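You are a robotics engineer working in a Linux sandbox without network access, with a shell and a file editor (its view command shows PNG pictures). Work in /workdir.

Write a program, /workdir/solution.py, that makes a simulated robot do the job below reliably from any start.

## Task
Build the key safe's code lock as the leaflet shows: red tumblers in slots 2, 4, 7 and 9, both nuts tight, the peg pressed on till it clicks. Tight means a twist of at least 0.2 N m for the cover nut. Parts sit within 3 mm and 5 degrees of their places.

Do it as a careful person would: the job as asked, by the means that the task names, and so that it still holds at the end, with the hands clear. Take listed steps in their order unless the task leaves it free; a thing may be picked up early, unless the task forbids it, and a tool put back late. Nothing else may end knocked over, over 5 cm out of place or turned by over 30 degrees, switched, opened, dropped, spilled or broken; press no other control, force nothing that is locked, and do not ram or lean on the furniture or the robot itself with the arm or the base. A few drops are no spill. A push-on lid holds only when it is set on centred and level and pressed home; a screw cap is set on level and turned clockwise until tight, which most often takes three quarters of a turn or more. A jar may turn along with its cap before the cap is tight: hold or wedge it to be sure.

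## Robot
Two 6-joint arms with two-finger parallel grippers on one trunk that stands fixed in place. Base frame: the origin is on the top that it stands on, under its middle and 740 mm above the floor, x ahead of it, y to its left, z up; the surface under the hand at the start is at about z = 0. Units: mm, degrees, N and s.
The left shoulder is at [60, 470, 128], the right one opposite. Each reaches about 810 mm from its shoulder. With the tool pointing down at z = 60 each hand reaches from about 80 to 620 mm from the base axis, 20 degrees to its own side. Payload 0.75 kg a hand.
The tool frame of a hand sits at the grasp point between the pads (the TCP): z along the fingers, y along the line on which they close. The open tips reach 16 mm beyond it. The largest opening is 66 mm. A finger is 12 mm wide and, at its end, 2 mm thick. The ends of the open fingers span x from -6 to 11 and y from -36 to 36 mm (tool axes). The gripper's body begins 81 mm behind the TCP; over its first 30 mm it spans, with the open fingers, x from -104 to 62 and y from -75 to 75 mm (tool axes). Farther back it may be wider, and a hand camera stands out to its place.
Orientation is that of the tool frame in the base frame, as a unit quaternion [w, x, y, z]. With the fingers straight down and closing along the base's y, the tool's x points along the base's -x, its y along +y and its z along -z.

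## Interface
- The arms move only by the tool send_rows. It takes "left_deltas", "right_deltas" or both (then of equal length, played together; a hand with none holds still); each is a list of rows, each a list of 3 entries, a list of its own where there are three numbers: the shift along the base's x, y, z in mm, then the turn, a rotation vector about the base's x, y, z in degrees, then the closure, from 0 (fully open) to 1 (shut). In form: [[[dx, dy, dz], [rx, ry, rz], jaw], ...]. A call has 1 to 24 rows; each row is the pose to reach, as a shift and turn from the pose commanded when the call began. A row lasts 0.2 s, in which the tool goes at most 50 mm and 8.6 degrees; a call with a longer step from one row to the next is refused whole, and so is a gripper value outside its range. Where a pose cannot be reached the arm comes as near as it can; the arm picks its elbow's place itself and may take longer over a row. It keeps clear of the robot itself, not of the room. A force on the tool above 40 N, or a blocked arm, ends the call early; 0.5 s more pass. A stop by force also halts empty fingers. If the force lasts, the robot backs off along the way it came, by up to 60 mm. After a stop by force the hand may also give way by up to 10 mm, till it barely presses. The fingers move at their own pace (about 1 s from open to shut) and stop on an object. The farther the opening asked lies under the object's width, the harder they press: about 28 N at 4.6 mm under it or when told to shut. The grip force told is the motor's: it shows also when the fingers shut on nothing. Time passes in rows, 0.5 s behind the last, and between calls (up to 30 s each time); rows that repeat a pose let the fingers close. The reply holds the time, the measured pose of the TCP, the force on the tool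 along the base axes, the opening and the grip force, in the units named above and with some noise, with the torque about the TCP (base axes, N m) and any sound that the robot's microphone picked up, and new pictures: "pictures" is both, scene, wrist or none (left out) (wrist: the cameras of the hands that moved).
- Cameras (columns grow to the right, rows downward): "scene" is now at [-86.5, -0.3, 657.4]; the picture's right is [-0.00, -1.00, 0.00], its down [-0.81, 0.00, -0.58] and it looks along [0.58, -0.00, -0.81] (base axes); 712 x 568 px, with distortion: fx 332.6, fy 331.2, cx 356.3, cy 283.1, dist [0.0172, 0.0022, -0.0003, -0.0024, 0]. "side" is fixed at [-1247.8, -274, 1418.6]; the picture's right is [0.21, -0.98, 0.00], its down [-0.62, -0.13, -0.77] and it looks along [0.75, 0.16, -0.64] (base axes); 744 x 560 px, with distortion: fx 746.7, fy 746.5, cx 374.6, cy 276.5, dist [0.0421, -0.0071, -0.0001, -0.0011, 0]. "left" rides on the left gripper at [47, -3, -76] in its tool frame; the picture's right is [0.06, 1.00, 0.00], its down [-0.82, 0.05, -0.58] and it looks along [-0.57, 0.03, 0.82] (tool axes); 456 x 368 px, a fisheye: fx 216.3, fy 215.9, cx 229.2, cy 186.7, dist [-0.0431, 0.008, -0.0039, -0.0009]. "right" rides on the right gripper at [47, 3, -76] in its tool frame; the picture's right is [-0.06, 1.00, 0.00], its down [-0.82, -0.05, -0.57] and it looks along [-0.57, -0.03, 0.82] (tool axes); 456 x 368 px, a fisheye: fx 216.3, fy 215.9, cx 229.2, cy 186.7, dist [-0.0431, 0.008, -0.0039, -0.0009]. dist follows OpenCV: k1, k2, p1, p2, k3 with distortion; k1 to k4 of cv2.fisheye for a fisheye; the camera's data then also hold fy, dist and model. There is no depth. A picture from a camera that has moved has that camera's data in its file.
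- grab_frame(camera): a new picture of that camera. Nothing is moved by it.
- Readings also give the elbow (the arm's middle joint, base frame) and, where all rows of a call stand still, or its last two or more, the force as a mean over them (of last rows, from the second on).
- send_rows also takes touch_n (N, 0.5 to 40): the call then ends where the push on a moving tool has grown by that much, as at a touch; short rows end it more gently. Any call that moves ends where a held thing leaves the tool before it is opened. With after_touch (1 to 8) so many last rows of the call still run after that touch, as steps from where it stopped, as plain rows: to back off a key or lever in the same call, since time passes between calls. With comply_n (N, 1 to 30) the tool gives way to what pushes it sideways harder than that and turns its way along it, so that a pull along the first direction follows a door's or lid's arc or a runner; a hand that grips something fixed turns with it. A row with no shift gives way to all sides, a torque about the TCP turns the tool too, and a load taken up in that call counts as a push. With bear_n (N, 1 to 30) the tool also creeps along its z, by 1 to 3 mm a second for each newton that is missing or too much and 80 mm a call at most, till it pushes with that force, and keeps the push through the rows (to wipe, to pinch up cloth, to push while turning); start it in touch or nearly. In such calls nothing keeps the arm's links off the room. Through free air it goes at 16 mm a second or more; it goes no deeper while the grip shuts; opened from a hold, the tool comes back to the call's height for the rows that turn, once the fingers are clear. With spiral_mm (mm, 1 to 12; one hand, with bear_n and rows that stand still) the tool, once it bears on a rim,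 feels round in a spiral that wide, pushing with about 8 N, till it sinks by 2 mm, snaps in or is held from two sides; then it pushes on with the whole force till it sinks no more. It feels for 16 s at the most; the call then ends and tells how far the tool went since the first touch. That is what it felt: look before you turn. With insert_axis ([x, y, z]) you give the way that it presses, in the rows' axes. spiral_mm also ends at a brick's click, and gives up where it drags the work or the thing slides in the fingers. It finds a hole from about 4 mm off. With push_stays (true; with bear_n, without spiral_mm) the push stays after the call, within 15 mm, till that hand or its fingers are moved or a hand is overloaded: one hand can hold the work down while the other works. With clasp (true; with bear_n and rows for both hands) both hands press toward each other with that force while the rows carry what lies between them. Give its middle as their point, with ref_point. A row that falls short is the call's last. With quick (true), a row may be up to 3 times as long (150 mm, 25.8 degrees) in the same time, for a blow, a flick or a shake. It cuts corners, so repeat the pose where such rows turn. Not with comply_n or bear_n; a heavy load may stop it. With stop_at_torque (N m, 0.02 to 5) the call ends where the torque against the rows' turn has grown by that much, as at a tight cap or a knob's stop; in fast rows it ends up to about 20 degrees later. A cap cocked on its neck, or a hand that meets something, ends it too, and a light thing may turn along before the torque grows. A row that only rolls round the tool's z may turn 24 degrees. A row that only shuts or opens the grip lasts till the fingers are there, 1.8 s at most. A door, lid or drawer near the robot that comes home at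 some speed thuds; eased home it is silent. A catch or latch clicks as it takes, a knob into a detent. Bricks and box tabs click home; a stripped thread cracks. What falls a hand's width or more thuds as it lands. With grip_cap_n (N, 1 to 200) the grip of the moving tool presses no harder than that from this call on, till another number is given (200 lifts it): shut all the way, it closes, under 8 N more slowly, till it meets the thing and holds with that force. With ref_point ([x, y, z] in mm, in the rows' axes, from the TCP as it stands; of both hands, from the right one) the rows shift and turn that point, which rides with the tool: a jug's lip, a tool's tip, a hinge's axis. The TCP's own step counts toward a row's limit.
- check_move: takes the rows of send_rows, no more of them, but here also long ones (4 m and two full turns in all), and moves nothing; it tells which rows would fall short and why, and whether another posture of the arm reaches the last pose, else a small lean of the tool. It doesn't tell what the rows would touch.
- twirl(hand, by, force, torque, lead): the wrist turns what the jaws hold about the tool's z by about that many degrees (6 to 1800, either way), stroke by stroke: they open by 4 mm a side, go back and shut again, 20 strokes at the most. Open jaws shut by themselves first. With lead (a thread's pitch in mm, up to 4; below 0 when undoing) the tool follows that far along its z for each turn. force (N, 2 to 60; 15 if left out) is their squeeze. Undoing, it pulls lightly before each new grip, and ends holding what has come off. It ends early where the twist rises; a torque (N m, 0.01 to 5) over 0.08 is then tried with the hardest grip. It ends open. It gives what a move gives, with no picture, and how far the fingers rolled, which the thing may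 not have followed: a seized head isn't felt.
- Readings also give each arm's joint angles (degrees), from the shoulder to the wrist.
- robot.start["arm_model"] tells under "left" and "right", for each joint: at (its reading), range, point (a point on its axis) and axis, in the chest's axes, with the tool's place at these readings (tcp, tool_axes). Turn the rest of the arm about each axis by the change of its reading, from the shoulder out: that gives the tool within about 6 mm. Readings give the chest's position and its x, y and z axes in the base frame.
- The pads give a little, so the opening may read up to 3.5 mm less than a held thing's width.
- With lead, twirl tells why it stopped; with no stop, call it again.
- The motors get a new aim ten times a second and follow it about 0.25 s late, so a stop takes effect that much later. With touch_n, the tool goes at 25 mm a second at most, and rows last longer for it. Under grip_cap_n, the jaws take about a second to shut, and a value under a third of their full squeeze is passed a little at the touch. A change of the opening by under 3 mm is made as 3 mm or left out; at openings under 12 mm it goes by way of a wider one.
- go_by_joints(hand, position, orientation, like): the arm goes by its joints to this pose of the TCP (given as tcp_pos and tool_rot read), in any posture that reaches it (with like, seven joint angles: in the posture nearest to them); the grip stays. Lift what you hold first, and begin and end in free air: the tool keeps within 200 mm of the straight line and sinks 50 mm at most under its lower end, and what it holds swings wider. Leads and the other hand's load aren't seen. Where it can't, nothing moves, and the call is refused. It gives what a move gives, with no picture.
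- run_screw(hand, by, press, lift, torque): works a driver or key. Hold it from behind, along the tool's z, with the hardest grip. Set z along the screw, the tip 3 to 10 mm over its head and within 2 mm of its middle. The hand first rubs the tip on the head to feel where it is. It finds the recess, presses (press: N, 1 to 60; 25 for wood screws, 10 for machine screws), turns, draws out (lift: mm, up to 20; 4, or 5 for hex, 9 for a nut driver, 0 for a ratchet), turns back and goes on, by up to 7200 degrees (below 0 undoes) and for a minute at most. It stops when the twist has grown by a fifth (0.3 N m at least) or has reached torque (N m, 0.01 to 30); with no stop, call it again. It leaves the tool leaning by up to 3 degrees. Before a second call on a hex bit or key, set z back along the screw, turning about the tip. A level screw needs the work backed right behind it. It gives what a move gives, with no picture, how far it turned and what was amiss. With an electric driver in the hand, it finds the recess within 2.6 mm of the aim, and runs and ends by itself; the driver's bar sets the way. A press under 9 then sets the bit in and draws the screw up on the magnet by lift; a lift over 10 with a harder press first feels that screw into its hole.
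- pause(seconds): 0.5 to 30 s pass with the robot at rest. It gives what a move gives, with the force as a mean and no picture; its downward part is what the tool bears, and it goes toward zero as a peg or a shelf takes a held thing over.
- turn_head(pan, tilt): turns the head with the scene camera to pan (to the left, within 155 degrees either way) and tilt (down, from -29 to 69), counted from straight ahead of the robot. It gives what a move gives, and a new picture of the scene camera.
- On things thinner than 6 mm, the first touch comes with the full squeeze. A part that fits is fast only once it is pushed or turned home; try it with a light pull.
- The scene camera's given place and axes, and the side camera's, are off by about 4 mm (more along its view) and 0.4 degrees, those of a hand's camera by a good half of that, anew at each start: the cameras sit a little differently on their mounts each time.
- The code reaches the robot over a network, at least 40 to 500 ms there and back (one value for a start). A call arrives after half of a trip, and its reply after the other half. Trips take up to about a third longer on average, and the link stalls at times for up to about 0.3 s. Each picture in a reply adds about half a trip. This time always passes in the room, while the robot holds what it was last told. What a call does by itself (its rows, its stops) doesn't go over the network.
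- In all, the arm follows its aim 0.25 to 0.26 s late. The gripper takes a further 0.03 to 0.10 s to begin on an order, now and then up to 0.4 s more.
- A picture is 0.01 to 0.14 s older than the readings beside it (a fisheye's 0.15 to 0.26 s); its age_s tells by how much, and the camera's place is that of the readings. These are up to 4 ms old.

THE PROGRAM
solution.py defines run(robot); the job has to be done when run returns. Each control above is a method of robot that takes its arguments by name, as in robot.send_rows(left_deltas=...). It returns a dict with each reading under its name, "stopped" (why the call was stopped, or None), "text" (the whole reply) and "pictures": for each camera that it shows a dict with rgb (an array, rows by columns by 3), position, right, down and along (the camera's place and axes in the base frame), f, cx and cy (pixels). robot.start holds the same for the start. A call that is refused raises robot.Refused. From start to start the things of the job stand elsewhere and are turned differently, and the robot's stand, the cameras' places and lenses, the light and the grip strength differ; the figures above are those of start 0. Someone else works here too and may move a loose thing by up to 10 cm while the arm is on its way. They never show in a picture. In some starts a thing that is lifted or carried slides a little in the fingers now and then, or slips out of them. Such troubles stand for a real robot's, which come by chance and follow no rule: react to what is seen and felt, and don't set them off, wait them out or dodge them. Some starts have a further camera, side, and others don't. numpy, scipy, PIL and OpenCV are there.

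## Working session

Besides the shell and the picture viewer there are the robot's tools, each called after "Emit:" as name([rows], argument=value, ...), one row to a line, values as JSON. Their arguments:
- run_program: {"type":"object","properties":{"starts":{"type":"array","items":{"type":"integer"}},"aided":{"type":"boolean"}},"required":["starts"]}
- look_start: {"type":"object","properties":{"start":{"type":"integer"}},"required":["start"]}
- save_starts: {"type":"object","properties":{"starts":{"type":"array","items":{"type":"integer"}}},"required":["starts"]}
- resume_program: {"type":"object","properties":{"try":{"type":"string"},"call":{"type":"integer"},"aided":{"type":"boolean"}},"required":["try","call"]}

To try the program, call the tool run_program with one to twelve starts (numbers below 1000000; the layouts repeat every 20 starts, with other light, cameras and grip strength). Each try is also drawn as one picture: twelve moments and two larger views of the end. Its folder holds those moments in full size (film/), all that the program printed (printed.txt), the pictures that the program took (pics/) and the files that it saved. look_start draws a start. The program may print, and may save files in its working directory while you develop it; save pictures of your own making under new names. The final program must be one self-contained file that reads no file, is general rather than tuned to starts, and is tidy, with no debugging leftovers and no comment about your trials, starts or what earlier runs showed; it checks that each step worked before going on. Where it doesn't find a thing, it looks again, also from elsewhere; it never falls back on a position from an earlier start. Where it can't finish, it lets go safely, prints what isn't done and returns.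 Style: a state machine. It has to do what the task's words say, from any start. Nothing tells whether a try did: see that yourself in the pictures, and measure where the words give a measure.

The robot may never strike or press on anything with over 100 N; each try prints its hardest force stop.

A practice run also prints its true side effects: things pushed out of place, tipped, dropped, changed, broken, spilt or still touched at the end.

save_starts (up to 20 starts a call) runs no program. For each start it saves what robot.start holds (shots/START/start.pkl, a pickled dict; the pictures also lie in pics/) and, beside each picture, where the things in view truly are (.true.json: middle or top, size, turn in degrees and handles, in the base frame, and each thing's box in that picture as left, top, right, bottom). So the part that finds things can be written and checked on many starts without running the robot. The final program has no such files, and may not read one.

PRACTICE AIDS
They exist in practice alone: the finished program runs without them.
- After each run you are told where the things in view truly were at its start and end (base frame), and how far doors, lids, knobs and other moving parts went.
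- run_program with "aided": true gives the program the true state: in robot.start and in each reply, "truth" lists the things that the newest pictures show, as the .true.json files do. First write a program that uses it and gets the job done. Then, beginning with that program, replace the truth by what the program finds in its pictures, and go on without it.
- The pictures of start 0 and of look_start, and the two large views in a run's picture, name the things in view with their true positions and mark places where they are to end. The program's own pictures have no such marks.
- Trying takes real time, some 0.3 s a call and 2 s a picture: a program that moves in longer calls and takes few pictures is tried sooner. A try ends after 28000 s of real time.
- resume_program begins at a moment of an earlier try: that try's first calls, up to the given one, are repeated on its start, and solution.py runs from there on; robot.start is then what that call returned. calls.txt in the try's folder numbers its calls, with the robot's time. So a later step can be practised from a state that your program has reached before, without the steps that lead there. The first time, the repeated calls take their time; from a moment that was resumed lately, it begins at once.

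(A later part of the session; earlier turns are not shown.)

View /workdir/tmp/a.png

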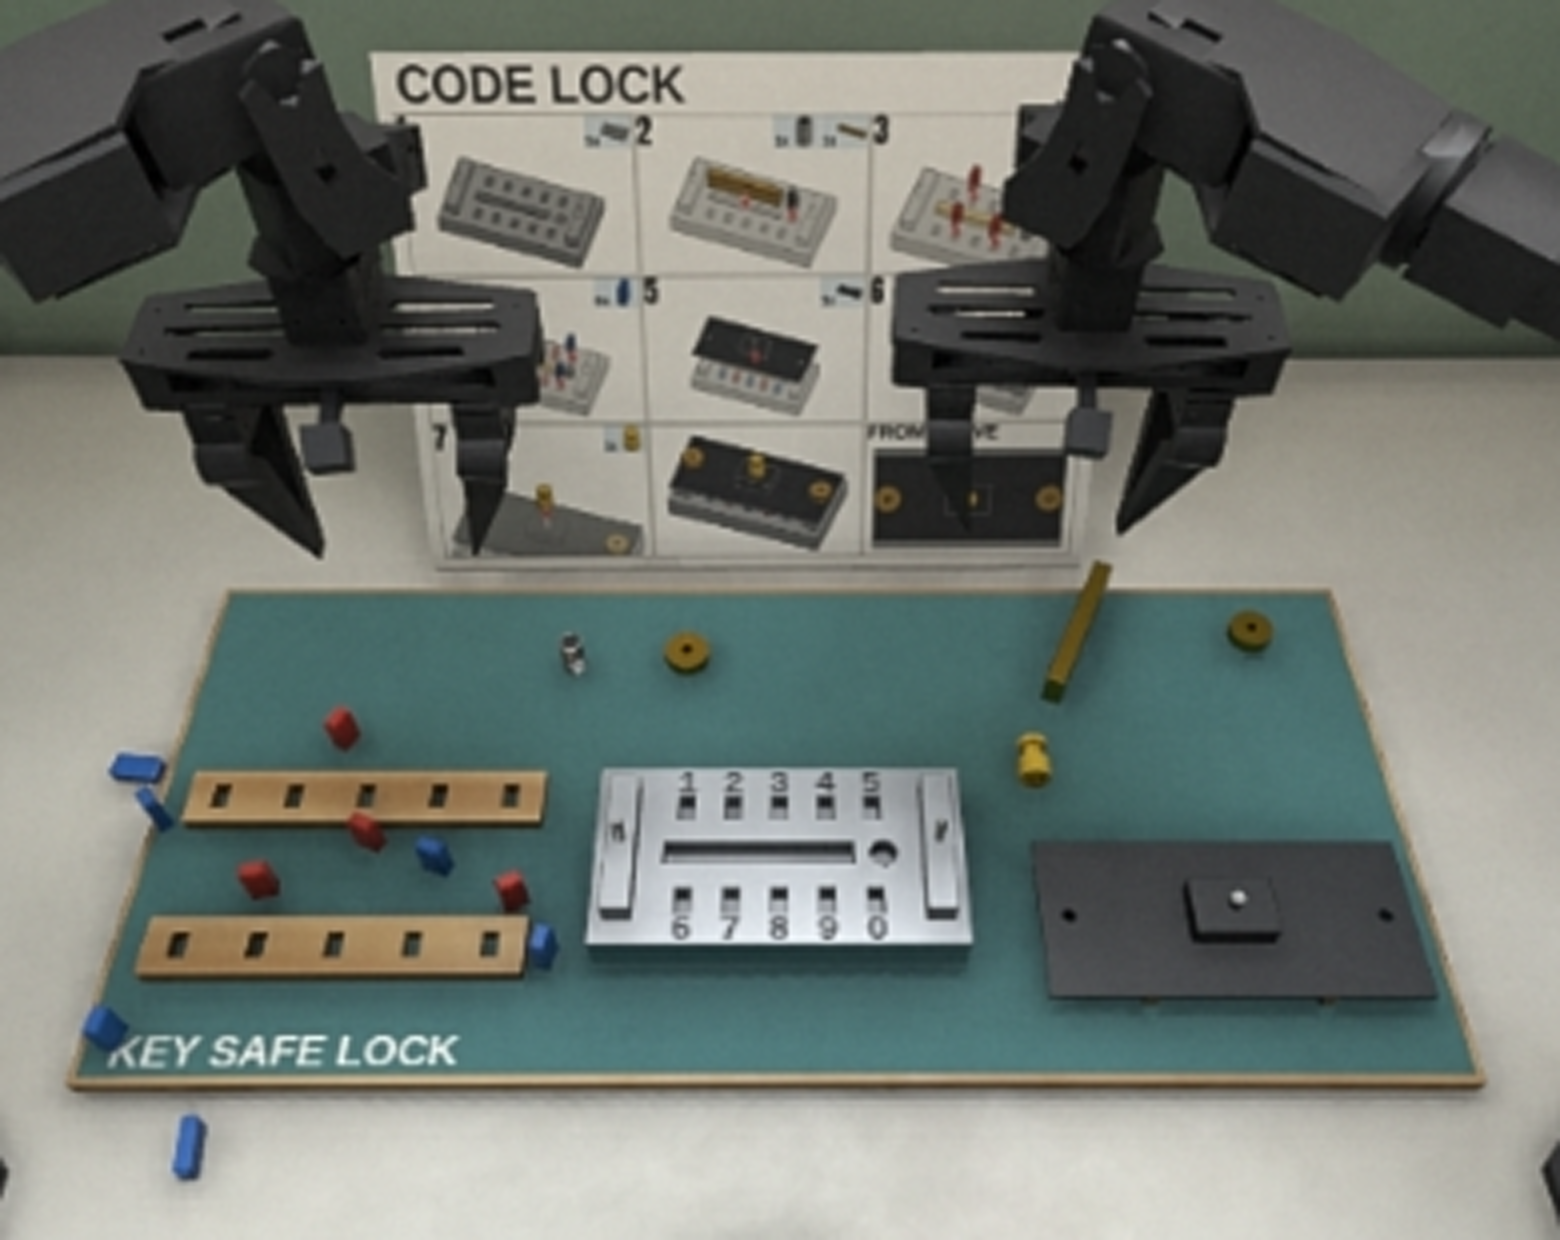

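```bash
cd /workdir; python3 -c "
import json, pickle
for s in range(20):
    d=json.load(open(f'shots/{s}/pics/000_scene.true.json'))
    st=pickle.load(open(f'shots/{s}/start.pkl','rb'))
    print('== start',s,len(d['things']),st['chest position'],st['arm_model']['left']['point'][1],st['arm_model']['right']['point'][1], st['pictures']['scene']['rgb'].shape, st['pictures']['scene']['f'],st['pictures']['left']['rgb'].shape,st['pictures']['left']['f'],st['pictures']['left'].get('model'))
    o=[]
    for t in d['things']:
        n=t['name']
        if 'tumbler' in n and t['tilt']==0 and t['centre'][2]==26: continue
        o.append(f\"{n.split()[-1][:4]}{tuple(int(v) for v in t['centre'])}y{int(t['yaw'])}\"+(f\"t{t['tilt']}\" if t['tilt'] else ''))
    print('    ',' '.join(o).replace(', ',','))
"
python3 -c "
import cv2, numpy as np
for g in range(2):
    ims=[]
    for s in range(g*10,g*10+10):
        im=cv2.imread(f'shots/{s}/pics/000_scene.png')
        im=cv2.resize(im,(500,400),interpolation=cv2.INTER_AREA)
        cv2.putText(im,str(s),(5,25),0,1,(0,255,255),2)
        ims.append(im)
    ims+= [np.zeros_like(im)]*2
    cv2.imwrite(f'tmp/m{g}.png',np.vstack([np.hstack(ims[i*4:i*4+4]) for i in range(3)]))
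"
```

```text
== start 0 16 [-0.0, -0.0, 128.1] [60.0, 470.0, 0.0] [60.0, -470.0, 0.0] (568, 712, 3) 332.6 (368, 456, 3) 216.3 fisheye
     slid(416,-181,24)y-24 spri(397,124,25)y28 tumb(329,371,4)y177t90 tumb(111,283,7)y96t90 cove(225,-235,33)y-90 nut(401,56,19)y-105 nut(418,-287,19)y5 peg(324,-144,21)y-3t94
== start 1 16 [0.1, 0.1, 128.2] [60.0, 470.0, 0.0] [60.0, -470.0, 0.0] (568, 712, 3) 291.2 (368, 456, 3) 216.3 fisheye
     slid(382,150,24)y126 spri(340,-45,25)y21 tumb(288,382,4)y-82t90 tumb(199,375,4)y-9t90 tumb(111,170,14)y-52 tumb(124,1,7)y80t90 cove(225,-235,33)y-90 nut(351,72,19)y105 nut(314,-276,19)y-16 peg(362,-267,21)y1t94
== start 2 16 [-0.2, 0.3, 128.1] [60.0, 470.0, 0.0] [60.0, -470.0, 0.0] (568, 712, 3) 292.9 (368, 456, 3) 216.3 fisheye
     slid(441,-54,24)y72 spri(373,162,25)y-113 cove(225,-235,33)y-90 nut(336,39,19)y106 nut(390,-272,19)y-97 peg(303,-125,21)y2t94
== start 3 16 [0.1, -0.4, 127.9] [60.0, 470.0, 0.0] [60.0, -470.0, 0.0] (568, 712, 3) 280.9 (368, 456, 3) 216.3 fisheye
     slid(427,-22,24)y51 spri(393,-197,25)y-128 tumb(403,380,4)y7t90 tumb(323,358,14)y13 tumb(122,218,4)y-103t90 tumb(115,14,14)y159 cove(225,-235,33)y-90 nut(410,-125,19)y-117 nut(381,-304,19)y13 peg(329,-360,13)y-103t180
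== start 4 16 [0.2, 0.2, 128.0] [60.0, 470.0, 0.0] [60.0, -470.0, 0.0] (568, 712, 3) 334.8 (368, 456, 3) 216.3 fisheye
     slid(298,-10,24)y-95 spri(358,-178,25)y-21 tumb(77,31,14)y20 tumb(81,103,14)y171 cove(175,-235,33)y-90 nut(338,-8,19)y29 nut(253,-339,19)y29 peg(348,-225,21)y-57t94
== start 5 16 [-0.1, 0.0, 127.9] [60.0, 470.0, 0.0] [60.0, -470.0, 0.0] (568, 712, 3) 358.9 (368, 456, 3) 216.3 fisheye
     slid(382,-124,24)y-4 spri(401,156,25)y91 tumb(126,209,14)y169 tumb(112,97,7)y-102t90 cove(225,-235,33)y-90 nut(409,-204,19)y-154 nut(353,-337,19)y-121 peg(403,-331,21)y-118t94
== start 6 16 [0.0, -0.2, 128.0] [60.0, 470.0, 0.0] [60.0, -470.0, 0.0] (568, 712, 3) 333.4 (368, 456, 3) 216.3 fisheye
     slid(425,142,24)y66 spri(348,45,25)y-141 tumb(293,369,4)y56t90 tumb(128,198,14)y-72 tumb(121,346,4)y82t90 cove(225,-235,33)y-90 nut(421,-83,19)y53 nut(347,-336,19)y121 peg(409,-222,21)y45t94
== start 7 16 [0.0, -0.1, 127.9] [60.0, 470.0, 0.0] [60.0, -470.0, 0.0] (568, 712, 3) 281.5 (368, 456, 3) 216.3 fisheye
     slid(469,-2,24)y-175 spri(474,127,25)y-170 tumb(373,360,14)y-105 tumb(171,-57,14)y50 tumb(174,155,14)y-174 tumb(164,249,14)y-102 cove(275,-235,33)y-90 nut(441,-93,19)y101 nut(473,-316,19)y97 peg(418,-325,21)y-174t94
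== start 8 16 [0.2, 0.2, 127.9] [60.0, 470.0, 0.0] [60.0, -470.0, 0.0] (568, 712, 3) 309.0 (368, 456, 3) 216.3 fisheye
     slid(359,209,24)y-139 spri(409,-56,25)y144 tumb(281,370,4)y63t90 tumb(130,198,14)y155 tumb(112,-64,14)y116 tumb(124,141,14)y-75 tumb(357,371,7)y4t90 cove(225,-235,33)y-90 nut(355,-216,19)y-101 nut(308,-288,19)y-45 peg(350,-328,21)y143t94
== start 9 16 [0.1, 0.0, 127.9] [60.0, 470.0, 0.0] [60.0, -470.0, 0.0] (568, 712, 3) 356.9 (368, 456, 3) 216.3 fisheye
     slid(395,-164,24)y-35 spri(390,191,25)y-68 tumb(120,275,14)y-102 tumb(115,97,4)y-175t90 tumb(207,372,4)y-20t90 cove(225,-235,33)y-90 nut(343,116,19)y167 nut(330,-348,19)y-90 peg(388,-278,21)y148t94
== start 10 16 [0.0, 0.0, 128.1] [60.0, 470.0, 0.0] [60.0, -470.0, 0.0] (568, 712, 3) 313.3 (368, 456, 3) 216.3 fisheye
     slid(320,157,24)y24 spri(283,14,25)y174 tumb(69,168,4)y-106t90 cove(175,-235,33)y-90 nut(368,-170,19)y26 nut(260,-171,19)y-71 peg(295,-339,21)y67t94
== start 11 16 [0.1, -0.1, 128.0] [60.0, 470.0, 0.0] [60.0, -470.0, 0.0] (568, 712, 3) 268.9 (368, 456, 3) 216.3 fisheye
     slid(436,79,24)y21 spri(477,140,25)y0 tumb(179,68,14)y151 tumb(178,-7,14)y-132 tumb(183,-150,14)y177 cove(275,-235,33)y-90 nut(465,-185,19)y-157 nut(444,-345,19)y-164 peg(372,-222,21)y179t94
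== start 12 16 [0.2, -0.1, 127.9] [60.0, 470.0, 0.0] [60.0, -470.0, 0.0] (568, 712, 3) 336.2 (368, 456, 3) 216.3 fisheye
     slid(400,-44,24)y53 spri(396,100,25)y144 tumb(120,66,14)y27 tumb(232,383,4)y12t90 cove(225,-235,33)y-90 nut(432,-182,19)y117 nut(307,-136,19)y-67 peg(401,-276,21)y-12t94
== start 13 16 [-0.3, 0.1, 128.1] [60.0, 470.0, 0.0] [60.0, -470.0, 0.0] (568, 712, 3) 302.5 (368, 456, 3) 216.3 fisheye
     slid(401,-184,24)y-123 spri(429,-2,25)y-89 tumb(111,345,7)y75t90 tumb(122,252,7)y90t90 cove(225,-235,33)y-90 nut(395,-71,19)y64 nut(358,-321,19)y-145 peg(369,-275,21)y-149t94
== start 14 16 [-0.0, 0.0, 128.0] [60.0, 470.0, 0.0] [60.0, -470.0, 0.0] (568, 712, 3) 342.5 (368, 456, 3) 216.3 fisheye
     slid(434,-48,24)y-121 spri(379,98,25)y5 tumb(122,254,4)y-178t90 tumb(119,188,4)y74t90 cove(225,-235,33)y-90 nut(380,-166,19)y40 nut(337,-360,9)y-132t33 peg(304,-195,21)y-168t94
== start 15 16 [0.1, -0.1, 127.9] [60.0, 470.0, 0.0] [60.0, -470.0, 0.0] (568, 712, 3) 354.6 (368, 456, 3) 216.3 fisheye
     slid(430,50,24)y149 spri(481,115,25)y-63 tumb(390,303,16)y-177t90 cove(275,-235,33)y-90 nut(423,-152,19)y-147 nut(482,-299,19)y-76 peg(418,-378,9)y140t94
== start 16 16 [-0.0, 0.1, 128.1] [60.0, 470.0, 0.0] [60.0, -470.0, 0.0] (568, 712, 3) 269.6 (368, 456, 3) 216.3 fisheye
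     slid(474,-32,24)y171 spri(489,203,25)y67 tumb(174,307,14)y-77 tumb(171,123,14)y124 tumb(176,348,14)y-10 tumb(164,41,4)y169t90 cove(275,-235,33)y-90 nut(428,-136,19)y-84 nut(476,-227,19)y-19 peg(418,-267,21)y90t94
== start 17 16 [0.0, 0.0, 128.0] [60.0, 470.0, 0.0] [60.0, -470.0, 0.0] (568, 712, 3) 352.5 (368, 456, 3) 216.3 fisheye
     slid(377,159,24)y142 spri(473,10,7)y-90t90 tumb(380,371,4)y-98t90 tumb(116,59,14)y-46 tumb(132,140,14)y-104 tumb(117,-40,4)y-171t90 tumb(290,371,4)y168t90 tumb(112,166,14)y-63 tumb(111,211,4)y-160t90 cove(225,-235,33)y-90 nut(370,-151,19)y-100 nut(434,-318,19)y-91 peg(404,-233,21)y58t94
== start 18 16 [-0.0, -0.0, 128.1] [60.0, 470.0, 0.0] [60.0, -470.0, 0.0] (568, 712, 3) 294.3 (368, 456, 3) 216.3 fisheye
     slid(353,184,24)y-43 spri(424,59,7)y88t90 tumb(70,-24,14)y148 tumb(198,215,16)y-5t90 cove(175,-235,33)y-90 nut(432,-51,14)y-100t133 nut(382,-294,19)y-122 peg(374,-253,21)y-141t94
== start 19 16 [0.1, -0.0, 128.1] [60.0, 470.0, 0.0] [60.0, -470.0, 0.0] (568, 712, 3) 316.4 (368, 456, 3) 216.3 fisheye
     slid(373,84,24)y-109 spri(437,-93,25)y47 tumb(121,281,14)y92 tumb(111,73,7)y89t90 cove(225,-235,33)y-90 nut(404,-142,19)y-61 nut(326,-344,19)y63 peg(392,-227,21)y-133t94
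```

View /workdir/tmp/m0.png

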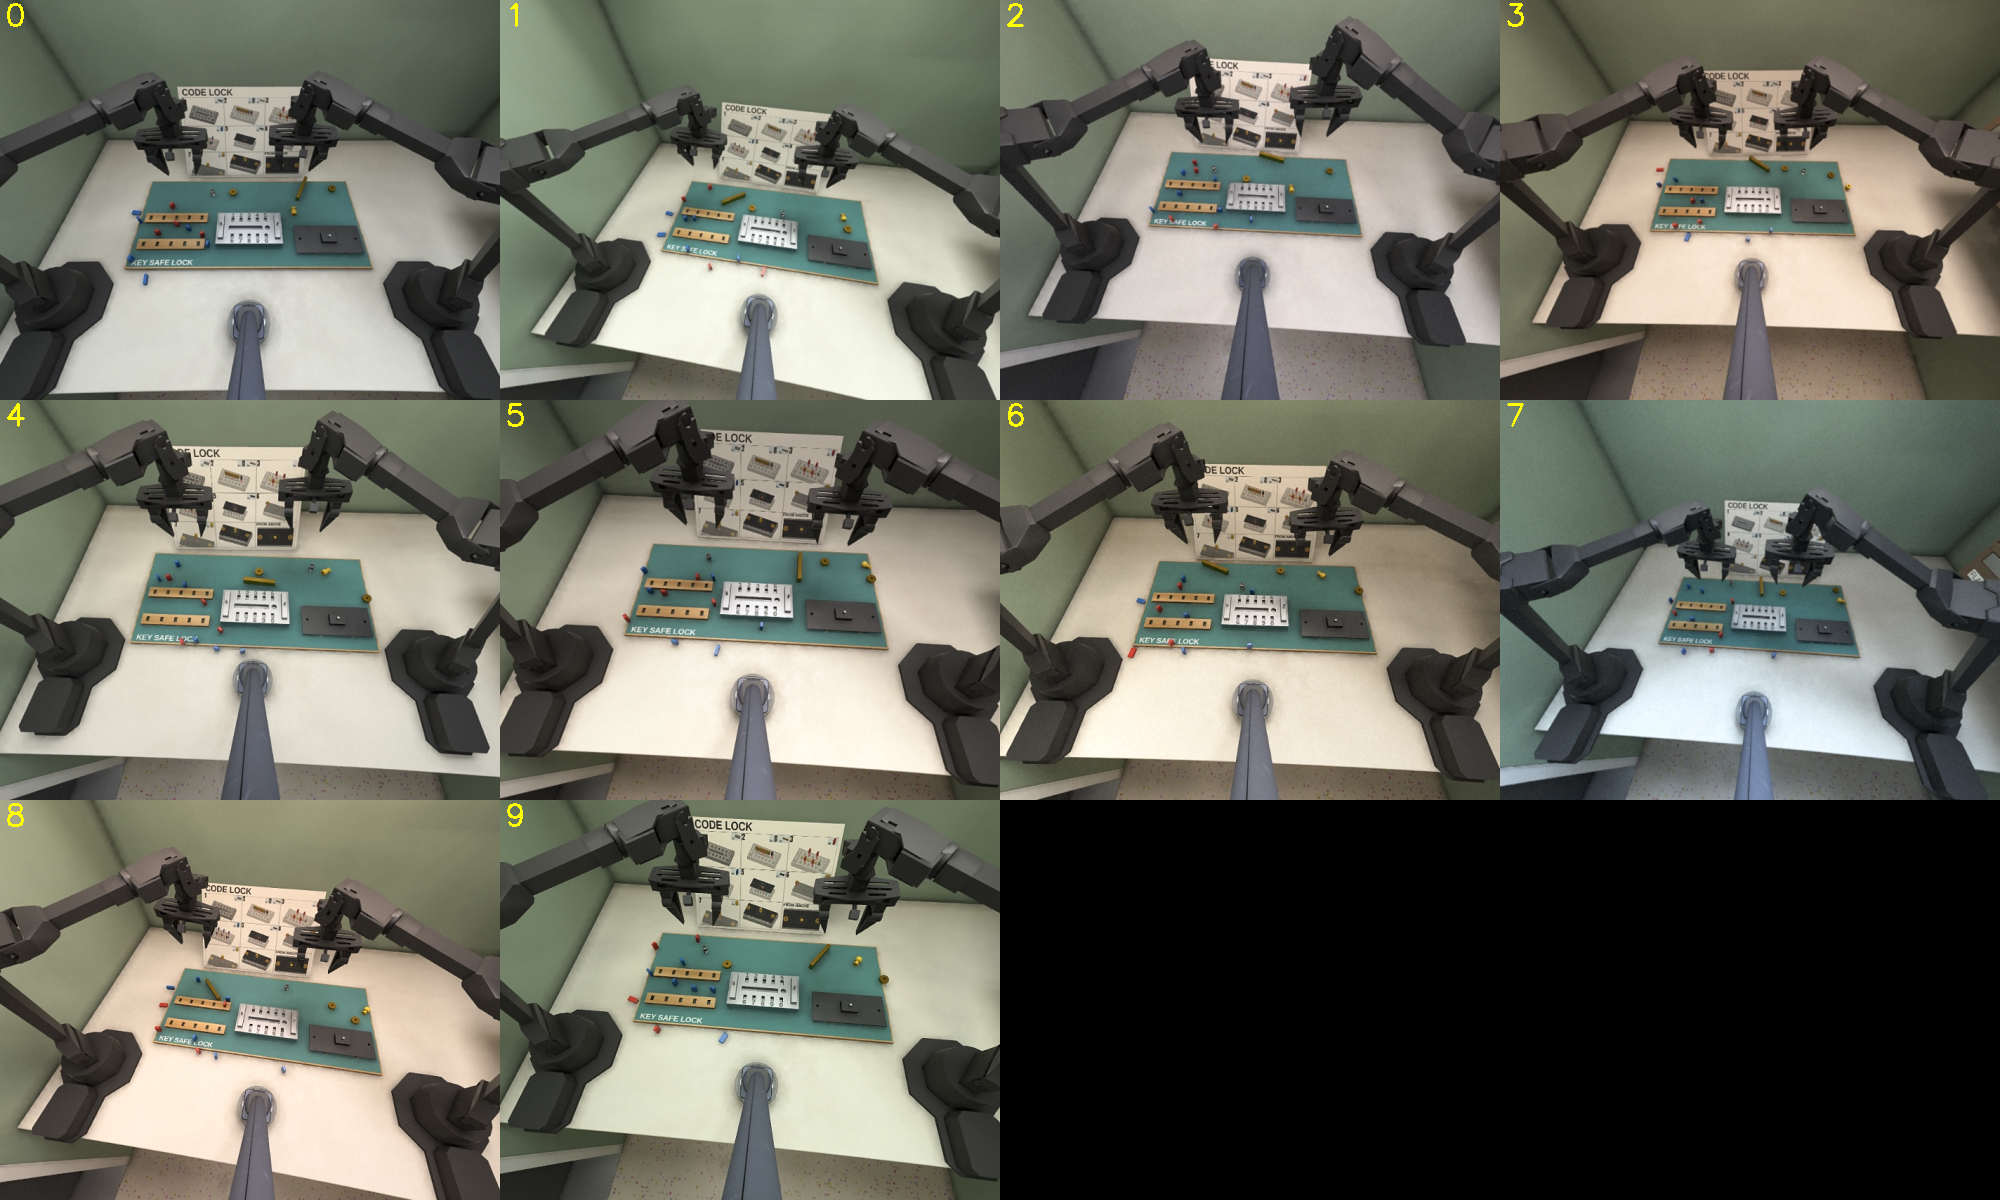

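```bash
cd /workdir; cat > solution.py <<'EOF'
import numpy as np, pickle, os, sys, time
from scipy.spatial.transform import Rotation as Rot

def q2R(q): return Rot.from_quat([q[1],q[2],q[3],q[0]]).as_matrix()
DOWN=np.diag([-1.,1,-1])
def rot(ax,deg): return Rot.from_euler(ax,deg,degrees=True).as_matrix()
class Arm:
    def __init__(s,robot,h):
        s.r=robot;s.h=h;s.p=np.array(robot.start[h+'_tcp_pos']);s.R=q2R(robot.start[h+'_tool_rot']);s.j=0
    def go(s,p,R=None,j=None,step=35,hold=1,**kw):
        R=s.R if R is None else R
        j=s.j if j is None else j
        d=np.array(p,float)-s.p; rv=Rot.from_matrix(R@s.R.T).as_rotvec(degrees=True)
        n=int(max(1,np.ceil(np.linalg.norm(d)/step),np.ceil(np.linalg.norm(rv)/8)))
        rows=[[(d*min(1,(i+1)/n)).tolist(),(rv*min(1,(i+1)/n)).tolist(),j] for i in range(n+hold)]
        t=time.time()
        o=s.r.send_rows(**{s.h+'_deltas':rows},**kw)
        s.p=np.array(p,float);s.R=R;s.j=j
        m=np.array(o[s.h+'_tcp_pos']);mR=q2R(o[s.h+'_tool_rot'])
        print(s.h,'cmd',s.p,'err',(m-s.p).round(1),Rot.from_matrix(mR@R.T).as_rotvec(degrees=True).round(2),o[s.h+'_contact_force'],o['stopped'],o['clock'],round(time.time()-t,2))
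        return o
def run(robot):
    print(os.getcwd(), [k for k in dir(robot) if not k.startswith('_')])
    L=Arm(robot,'left');R=Arm(robot,'right')
    log=[]
    o=L.go([250,420,250],DOWN);print(o['text']);print(o.keys())
    o=R.go([250,-420,250],DOWN,pictures='scene');log.append(o)
    for p,Rm in [([400,80,230],rot('y',-25)@DOWN),([420,0,160],rot('y',-25)@DOWN),([420,100,160],rot('y',-25)@DOWN),([440,20,90],rot('y',-25)@DOWN),([440,20,180],DOWN),
                 ([250,0,130],DOWN),([250,0,75],DOWN),([250,50,70],DOWN),([250,0,110],rot('y',30)@DOWN),([250,0,90],rot('z',-90)@DOWN),([250,60,70],rot('z',-90)@DOWN),([397,124,100],DOWN),([397,124,55],DOWN),([401,56,50],DOWN),([342,250,70],DOWN)]:
        o=L.go(p,Rm,pictures='wrist');log.append(o)
    o=L.go([300,300,150],DOWN,j=1,hold=7,pictures='wrist');log.append(o)
    for p,Rm in [([324,-144,100],DOWN),([324,-144,60],DOWN),([324,-144,60],rot('z',90)@DOWN),([225,-235,80],DOWN),([225,-235,80],rot('z',90)@DOWN)]:
        o=R.go(p,Rm,pictures='wrist');log.append(o)
    print(o['text'])
    pickle.dump(log,open('log.pkl','wb'))
EOF
```

```text
(no output)
```

Emit:
run_program(starts=[0], aided=true)

```text
start 0: the program ran to its end; ended at 60 s after 23 calls; force stops 1, the hardest at 40 N; side effects: none; picture: runs/002_start0/film.png
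truly, at the start (base frame, mm): lock slide middle [416.0, -181.0, 24.0], turned -24.0 degrees; return spring middle [397.0, 124.0, 25.0], turned 28.0 degrees; plain tumbler middle [329.0, 371.0, 4.0], turned 177.0 degrees; code tumbler middle [342.0, 250.0, 26.0], turned 65.0 degrees; plain tumbler middle [163.0, 331.0, 26.0], turned -99.0 degrees; code tumbler middle [245.0, 275.0, 26.0], turned -170.0 degrees; plain tumbler middle [259.0, 185.0, 26.0], turned -20.0 degrees; plain tumbler middle [206.0, 121.0, 26.0], turned -105.0 degrees; code tumbler middle [274.0, 224.0, 26.0], turned 156.0 degrees; plain tumbler middle [111.0, 283.0, 7.0], turned 96.0 degrees; code tumbler middle [238.0, 141.0, 26.0], turned -153.0 degrees; plain tumbler middle [289.0, 342.0, 26.0], turned 131.0 degrees; lock cover middle [225.0, -235.0, 33.0], turned -90.0 degrees; cover nut middle [401.0, 56.0, 19.0], turned -105.0 degrees; cover nut middle [418.0, -287.0, 19.0], turned 5.0 degrees; key peg middle [324.0, -144.0, 21.0], turned -3.0 degrees
truly, at the end (base frame, mm): lock slide middle [416.0, -180.0, 24.0], turned -24.0 degrees; return spring middle [398.0, 166.0, 19.0], turned -1.0 degrees; plain tumbler middle [329.0, 371.0, 4.0], turned 177.0 degrees; code tumbler middle [342.0, 251.0, 26.0], turned 65.0 degrees; plain tumbler middle [163.0, 332.0, 26.0], turned -99.0 degrees; code tumbler middle [245.0, 276.0, 26.0], turned -170.0 degrees; plain tumbler middle [259.0, 186.0, 26.0], turned -20.0 degrees; plain tumbler middle [206.0, 122.0, 26.0], turned -105.0 degrees; code tumbler middle [274.0, 225.0, 26.0], turned 156.0 degrees; plain tumbler middle [111.0, 283.0, 7.0], turned 96.0 degrees; code tumbler middle [238.0, 142.0, 26.0], turned -153.0 degrees; plain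 tumbler middle [289.0, 343.0, 26.0], turned 131.0 degrees; lock cover middle [225.0, -234.0, 33.0], turned -90.0 degrees; cover nut middle [402.0, 53.0, 19.0], turned -105.0 degrees; cover nut middle [418.0, -286.0, 19.0], turned 5.0 degrees; key peg middle [324.0, -146.0, 21.0], turned -76.0 degrees
9 -22.1] [ -0.57 -10.1   -0.34] [0.3, -1.7, 16.4] None 21.5 2.12
left cmd [250.  50.  70.] err [ -7.4 -21.9 -13.8] [ -4.71 -11.37  -2.18] [4.7, -25.9, 12.3] None 23.3 3.74
left cmd [250.   0. 110.] err [ -2.2   3.3 -35.9] [ 0.37 -9.96  0.49] [-6.3, 11.7, -0.9] None 25.4 3.81
left cmd [250.   0.  90.] err [  1.1   3.8 -36.2] [-8.68  1.38  0.81] [2.1, -4.9, 4.6] None 29.1 4.69
left cmd [250.  60.  70.] err [ -8.3 -14.3 -16.9] [-12.18   0.32  -1.95] [-0.4, -8.5, 14.0] None 30.8 4.19
left cmd [397. 124. 100.] err [ -4.5   3.2 -35. ] [ 0.11 -9.18 -0.69] [-6.0, 7.2, -0.1] None 34.5 6.03
left cmd [397. 124.  55.] err [ -1.7   0.9 -26.3] [-0.23 -9.64 -0.34] [-0.9, -1.0, 12.0] None 36.2 2.36
left cmd [401.  56.  50.] err [  1.5  49.9 -21.6] [ 0.57 -9.76  0.69] [6.5, -9.6, 2.4] stopped in row 3 (left hand): the force on the tool passed its limit at 40 N (the readings are from after the stop); the commanded pose is now the measured one 37.9 4.59
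left cmd [342. 250.  70.] err [  2.2  51.9 -17.9] [ 0.69 -9.29  0.8 ] [5.4, -4.7, -1.5] None 40.4 4.9
left cmd [300. 300. 150.] err [  3.1  51.3 -15.5] [ 0.11 -9.76  0.69] [5.2, -4.5, 0.7] None 43.5 3.14
right cmd [ 324. -144.  100.] err [-2.8 -3.9  3.3] [0.23 0.34 0.11] [-5.1, -6.4, -1.5] None 46.9 2.81
right cmd [ 324. -144.   60.] err [0.7 0.3 8.4] [ 0.92 -0.34  0.  ] [0.8, 0.9, 2.8] None 48.7 1.99
right cmd [ 324. -144.   60.] err [-3.1 -1.9  2.6] [-0.32  1.94 -0.49] [-3.1, -4.1, -0.6] None 52.4 3.17
right cmd [ 225. -235.   80.] err [1.2 0.7 4.5] [ 0.34 -0.11  0.23] [4.4, 5.4, -1.4] None 56.2 3.36
right cmd [ 225. -235.   80.] err [-3.2 -2.6  4.8] [ 0.    1.78 -0.32] [-3.7, -4.6, -0.8] None 59.9 3.05
clock: 59.9
left_tcp_pos: [303.1, 351.4, 134.4]
left_tool_rot: [0.085, -0.006, 0.996, 0.001]
left_contact_force: [4.6, -4.7, 0.6]
left_moment: [-0.06, -0.08, 0.09]
left_opening: 0.0
left_gripper_force: 20.8
left_joint angles: [29.7, -19.1, 0.0, 128.5, -5.7, 62.3, 32.7]
left_elbow: [23.9, 491.0, 431.1]
right_tcp_pos: [221.8, -237.6, 84.8]
right_tool_rot: [-0.011, -0.705, 0.709, 0.011]
right_contact_force: [-3.7, -4.6, -0.8]
right_moment: [0.06, -0.08, -0.05]
right_opening: 65.9
right_gripper_force: 0.2
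right_joint angles: [54.1, -6.3, 0.0, 125.9, 1.7, 61.5, -36.4]
right_elbow: [74.9, -449.1, 433.0]
right joints allow a turn about the tool's z of: [210.0, -130.0]
chest position: [-0.0, -0.0, 128.1]
chest axes: [[1.0, 0.0, 0.0], [0.0, 1.0, 0.0], [0.0, 0.0, 1.0]]
head pan, tilt: [-0.2, 54.4]
stops so far: 1, the hardest at 40 N
```

```bash
cd /workdir; ls runs runs/002_start0 runs/002_start0/pics; head -42 runs/002_start0/printed.txt; cat runs/002_start0/calls.txt | cut -c1-200 | head -10
```

```text
runs:
002_start0

runs/002_start0:
calls.txt
film
film.png
log.pkl
pics
printed.txt
solution.py

runs/002_start0/pics:
000_left.json
000_left.png
000_right.json
000_right.png
000_scene.json
000_scene.png
000_side.json
000_side.png
002_scene.json
002_scene.png
003_left.json
003_left.png
004_left.json
004_left.png
006_left.json
006_left.png
007_left.json
007_left.png
008_left.json
008_left.png
010_left.json
010_left.png
011_left.json
011_left.png
012_left.json
012_left.png
014_left.json
014_left.png
015_left.json
015_left.png
017_left.json
017_left.png
018_left.json
018_left.png
020_left.json
020_left.png
021_left.json
021_left.png
022_left.json
022_left.png
024_left.json
024_left.png
025_right.json
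025_right.png
027_right.json
027_right.png
028_right.json
028_right.png
030_right.json
030_right.png
031_right.json
031_right.png
/workdir/runs/002_start0 ['Refused', 'start']
left cmd [250. 420. 250.] err [ 1.2 -1.7  4.8] [-0.46 -0.11  0.34] [4.1, -3.4, 3.1] None 2.6 1.65
clock: 2.6
left_tcp_pos: [251.2, 418.3, 254.8]
left_tool_rot: [0.001, -0.003, 1.0, -0.004]
left_contact_force: [4.1, -3.4, 3.1]
left_moment: [0.01, -0.04, 0.15]
left_opening: 65.9
left_gripper_force: 0.0
left_joint angles: [14.6, -30.4, 0.0, 113.2, 0.5, 97.0, 14.9]
left_elbow: [-37.1, 495.2, 417.0]
right_tcp_pos: [330.5, -120.8, 230.1]
right_tool_rot: [-0.006, -0.004, 1.0, -0.009]
right_contact_force: [2.0, 3.2, 3.1]
right_moment: [-0.04, 0.09, 0.06]
right_opening: 65.9
right_gripper_force: 0.0
right_joint angles: [52.3, 17.7, 0.0, 65.8, 0.0, 97.8, 51.7]
right_elbow: [151.0, -352.9, 396.0]
left joints allow a turn about the tool's z of: [190.0, -160.0]
chest position: [-0.0, -0.0, 128.1]
chest axes: [[1.0, 0.0, 0.0], [0.0, 1.0, 0.0], [0.0, 0.0, 1.0]]
head pan, tilt: [-0.2, 54.4]
dict_keys(['stopped', 'text', 'clock', 'left_tcp_pos', 'left_tool_rot', 'left_contact_force', 'left_moment', 'left_opening', 'left_gripper_force', 'left_joint angles', 'left_elbow', 'right_tcp_pos', 'right_tool_rot', 'right_contact_force', 'right_moment', 'right_opening', 'right_gripper_force', 'right_joint angles', 'right_elbow', "left joints allow a turn about the tool's z of", 'chest position', 'chest axes', 'head pan, tilt', 'truth', 'pictures'])
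right cmd [ 250. -420.  250.] err [-0.1  1.1  7.1] [ 1.03 -0.11 -0.11] [4.6, 1.9, 4.1] None 5.5 2.47
left cmd [400.  80. 230.] err [-1.6  1.7 -3.2] [ 0.51  0.29 -0.71] [-4.8, 10.3, -4.1] None 9.1 2.8
left cmd [420.   0. 160.] err [-1.   2.8 -5.4] [ 0.62  0.29 -0.68] [-8.1, 14.2, -2.5] None 11.2 1.77
left cmd [420. 100. 160.] err [ -1.4  -0.7 -10.1] [ 0.75  0.63 -0.19] [6.7, -9.9, 0.8] None 13.1 1.82
left cmd [440.  20.  90.] err [-1.5  5.2 -3.8] [ 0.6   0.29 -0.57] [-6.4, 11.7, -1.2] None 15.3 1.91
left cmd [440.  20. 180.] err [ -1.5   0.5 -37.7] [ 0.11 -9.4  -0.11] [-5.6, 5.6, 0.6] None 17.1 1.56
left cmd [250.   0. 130.] err [ -1.2   2.1 -44.6] [ 0.92 -9.4  -0.69] [4.4, -12.3, -0.4] None 19.8 2.47
left cmd [250.   0.  75.] err [ -0.7   1.9 -22.1] [ -0.57 -10.1   -0.34] [0.3, -1.7, 16.4] None 21.5 2.12
left cmd [250.  50.  70.] err [ -7.4 -21.9 -13.8] [ -4.71 -11.37  -2.18] [4.7, -25.9, 12.3] None 23.3 3.74
left cmd [250.   0. 110.] err [ -2.2   3.3 -35.9] [ 0.37 -9.96  0.49] [-6.3, 11.7, -0.9] None 25.4 3.81
left cmd [250.   0.  90.] err [  1.1   3.8 -36.2] [-8.68  1.38  0.81] [2.1, -4.9, 4.6] None 29.1 4.69
left cmd [250.  60.  70.] err [ -8.3 -14.3 -16.9] [-12.18   0.32  -1.95] [-0.4, -8.5, 14.0] None 30.8 4.19
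left cmd [397. 124. 100.] err [ -4.5   3.2 -35. ] [ 0.11 -9.18 -0.69] [-6.0, 7.2, -0.1] None 34.5 6.03
left cmd [397. 124.  55.] err [ -1.7   0.9 -26.3] [-0.23 -9.64 -0.34] [-0.9, -1.0, 12.0] None 36.2 2.36
left cmd [401.  56.  50.] err [  1.5  49.9 -21.6] [ 0.57 -9.76  0.69] [6.5, -9.6, 2.4] stopped in row 3 (left hand): the force on the tool passed its limit at 40 N (the readings are from after the stop); the commanded pose is now the measured one 37.9 4.59
left cmd [342. 250.  70.] err [  2.2  51.9 -17.9] [ 0.69 -9.29  0.8 ] [5.4, -4.7, -1.5] None 40.4 4.9
left cmd [300. 300. 150.] err [  3.1  51.3 -15.5] [ 0.11 -9.76  0.69] [5.2, -4.5, 0.7] None 43.5 3.14
right cmd [ 324. -144.  100.] err [-2.8 -3.9  3.3] [0.23 0.34 0.11] [-5.1, -6.4, -1.5] None 46.9 2.81
1 2.6 s send_rows
2 5.5 s send_rows
3 9.1 s send_rows
4 11.2 s send_rows
5 13.1 s send_rows
6 15.3 s send_rows
7 17.1 s send_rows
8 19.8 s send_rows
9 21.5 s send_rows
10 23.3 s send_rows
```

View /workdir/runs/002_start0/film.png

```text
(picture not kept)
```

```bash
cd /workdir; cat > mont.py <<'EOF'
import sys,cv2,numpy as np
def mont(files,out,cols=3,scale=1.0,crop=None,labels=None):
    ims=[]
    for i,f in enumerate(files):
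        im=cv2.imread(f) if isinstance(f,str) else f
        if crop: im=im[crop[1]:crop[3],crop[0]:crop[2]]
        im=cv2.resize(im,None,fx=scale,fy=scale,interpolation=cv2.INTER_CUBIC if scale>=1 else cv2.INTER_AREA)
        lab=labels[i] if labels else (f.split('/')[-1][:-4] if isinstance(f,str) else str(i))
        cv2.putText(im,str(lab),(3,14),0,0.5,(0,255,255),1)
        ims.append(im)
    h=max(i.shape[0] for i in ims);w=max(i.shape[1] for i in ims)
    ims=[np.pad(i,((0,h-i.shape[0]),(0,w-i.shape[1]),(0,0))) for i in ims]
    cols=min(cols,len(ims))
    while len(ims)%cols: ims.append(np.zeros_like(ims[0]))
    cv2.imwrite(out,np.vstack([np.hstack(ims[i:i+cols]) for i in range(0,len(ims),cols)]))
if __name__=='__main__':
    mont(sys.argv[4:],sys.argv[1],int(sys.argv[2]),float(sys.argv[3]))
EOF
P=runs/002_start0/pics; python3 - <<'EOF'
import cv2,pickle
from mont import mont
P='runs/002_start0/pics/'
mont([cv2.imread(P+f'{i:03d}_left.png')[::-1,::-1] for i in (3,4,6,7)],'tmp/a.png',2,2.1)
log=pickle.load(open('runs/002_start0/log.pkl','rb'))
print(log[5]['text'])
print(log[-1]['truth'][:2])
EOF
python3 mont.py tmp/b.png 3 1.4 $P/0{10,11,12,14,15,17,18,22,24}_left.png;python3 mont.py tmp/c.png 3 1.4 $P/0{25,27,28,30,31}_right.png
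```

```text
clock: 17.1
left_tcp_pos: [438.5, 20.5, 142.3]
left_tool_rot: [0.082, 0.001, 0.997, 0.001]
left_contact_force: [-5.6, 5.6, 0.6]
left_moment: [-0.04, -0.06, 0.14]
left_opening: 65.9
left_gripper_force: 0.1
left_joint angles: [52.4, 56.3, 0.0, 15.3, -7.6, 102.6, 50.3]
left_elbow: [231.9, 246.0, 244.9]
left hand out of reach, approached as far as the arm can: row 3 (row 3: the arm is stretched; short by 11.0 mm and 3.0 degrees)
right_tcp_pos: [249.8, -418.8, 257.1]
right_tool_rot: [0.001, 0.001, 1.0, 0.009]
right_contact_force: [4.0, 2.8, 3.1]
right_moment: [-0.02, -0.11, -0.08]
right_opening: 65.9
right_gripper_force: 0.0
right_joint angles: [14.1, -30.7, 0.0, 113.0, 1.0, 97.4, 14.3]
right_elbow: [-39.0, -495.1, 416.1]
left joints allow a turn about the tool's z of: [220.0, -120.0]
chest position: [-0.0, -0.0, 128.1]
chest axes: [[1.0, 0.0, 0.0], [0.0, 1.0, 0.0], [0.0, 0.0, 1.0]]
head pan, tilt: [-0.2, 54.4]
[{'name': 'lock slide', 'centre': [416.0, -180.0, 24.0], 'size': [100.0, 12.0, 24.0], 'yaw': -24.0, 'tilt': 0, 'foot_top_z': [12.0, 36.0]}, {'name': 'return spring', 'centre': [398.0, 166.0, 19.0], 'size': [14.0, 14.0, 26.0], 'yaw': -1.0, 'tilt': 90, 'foot_top_z': [11.0, 27.0]}]
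```

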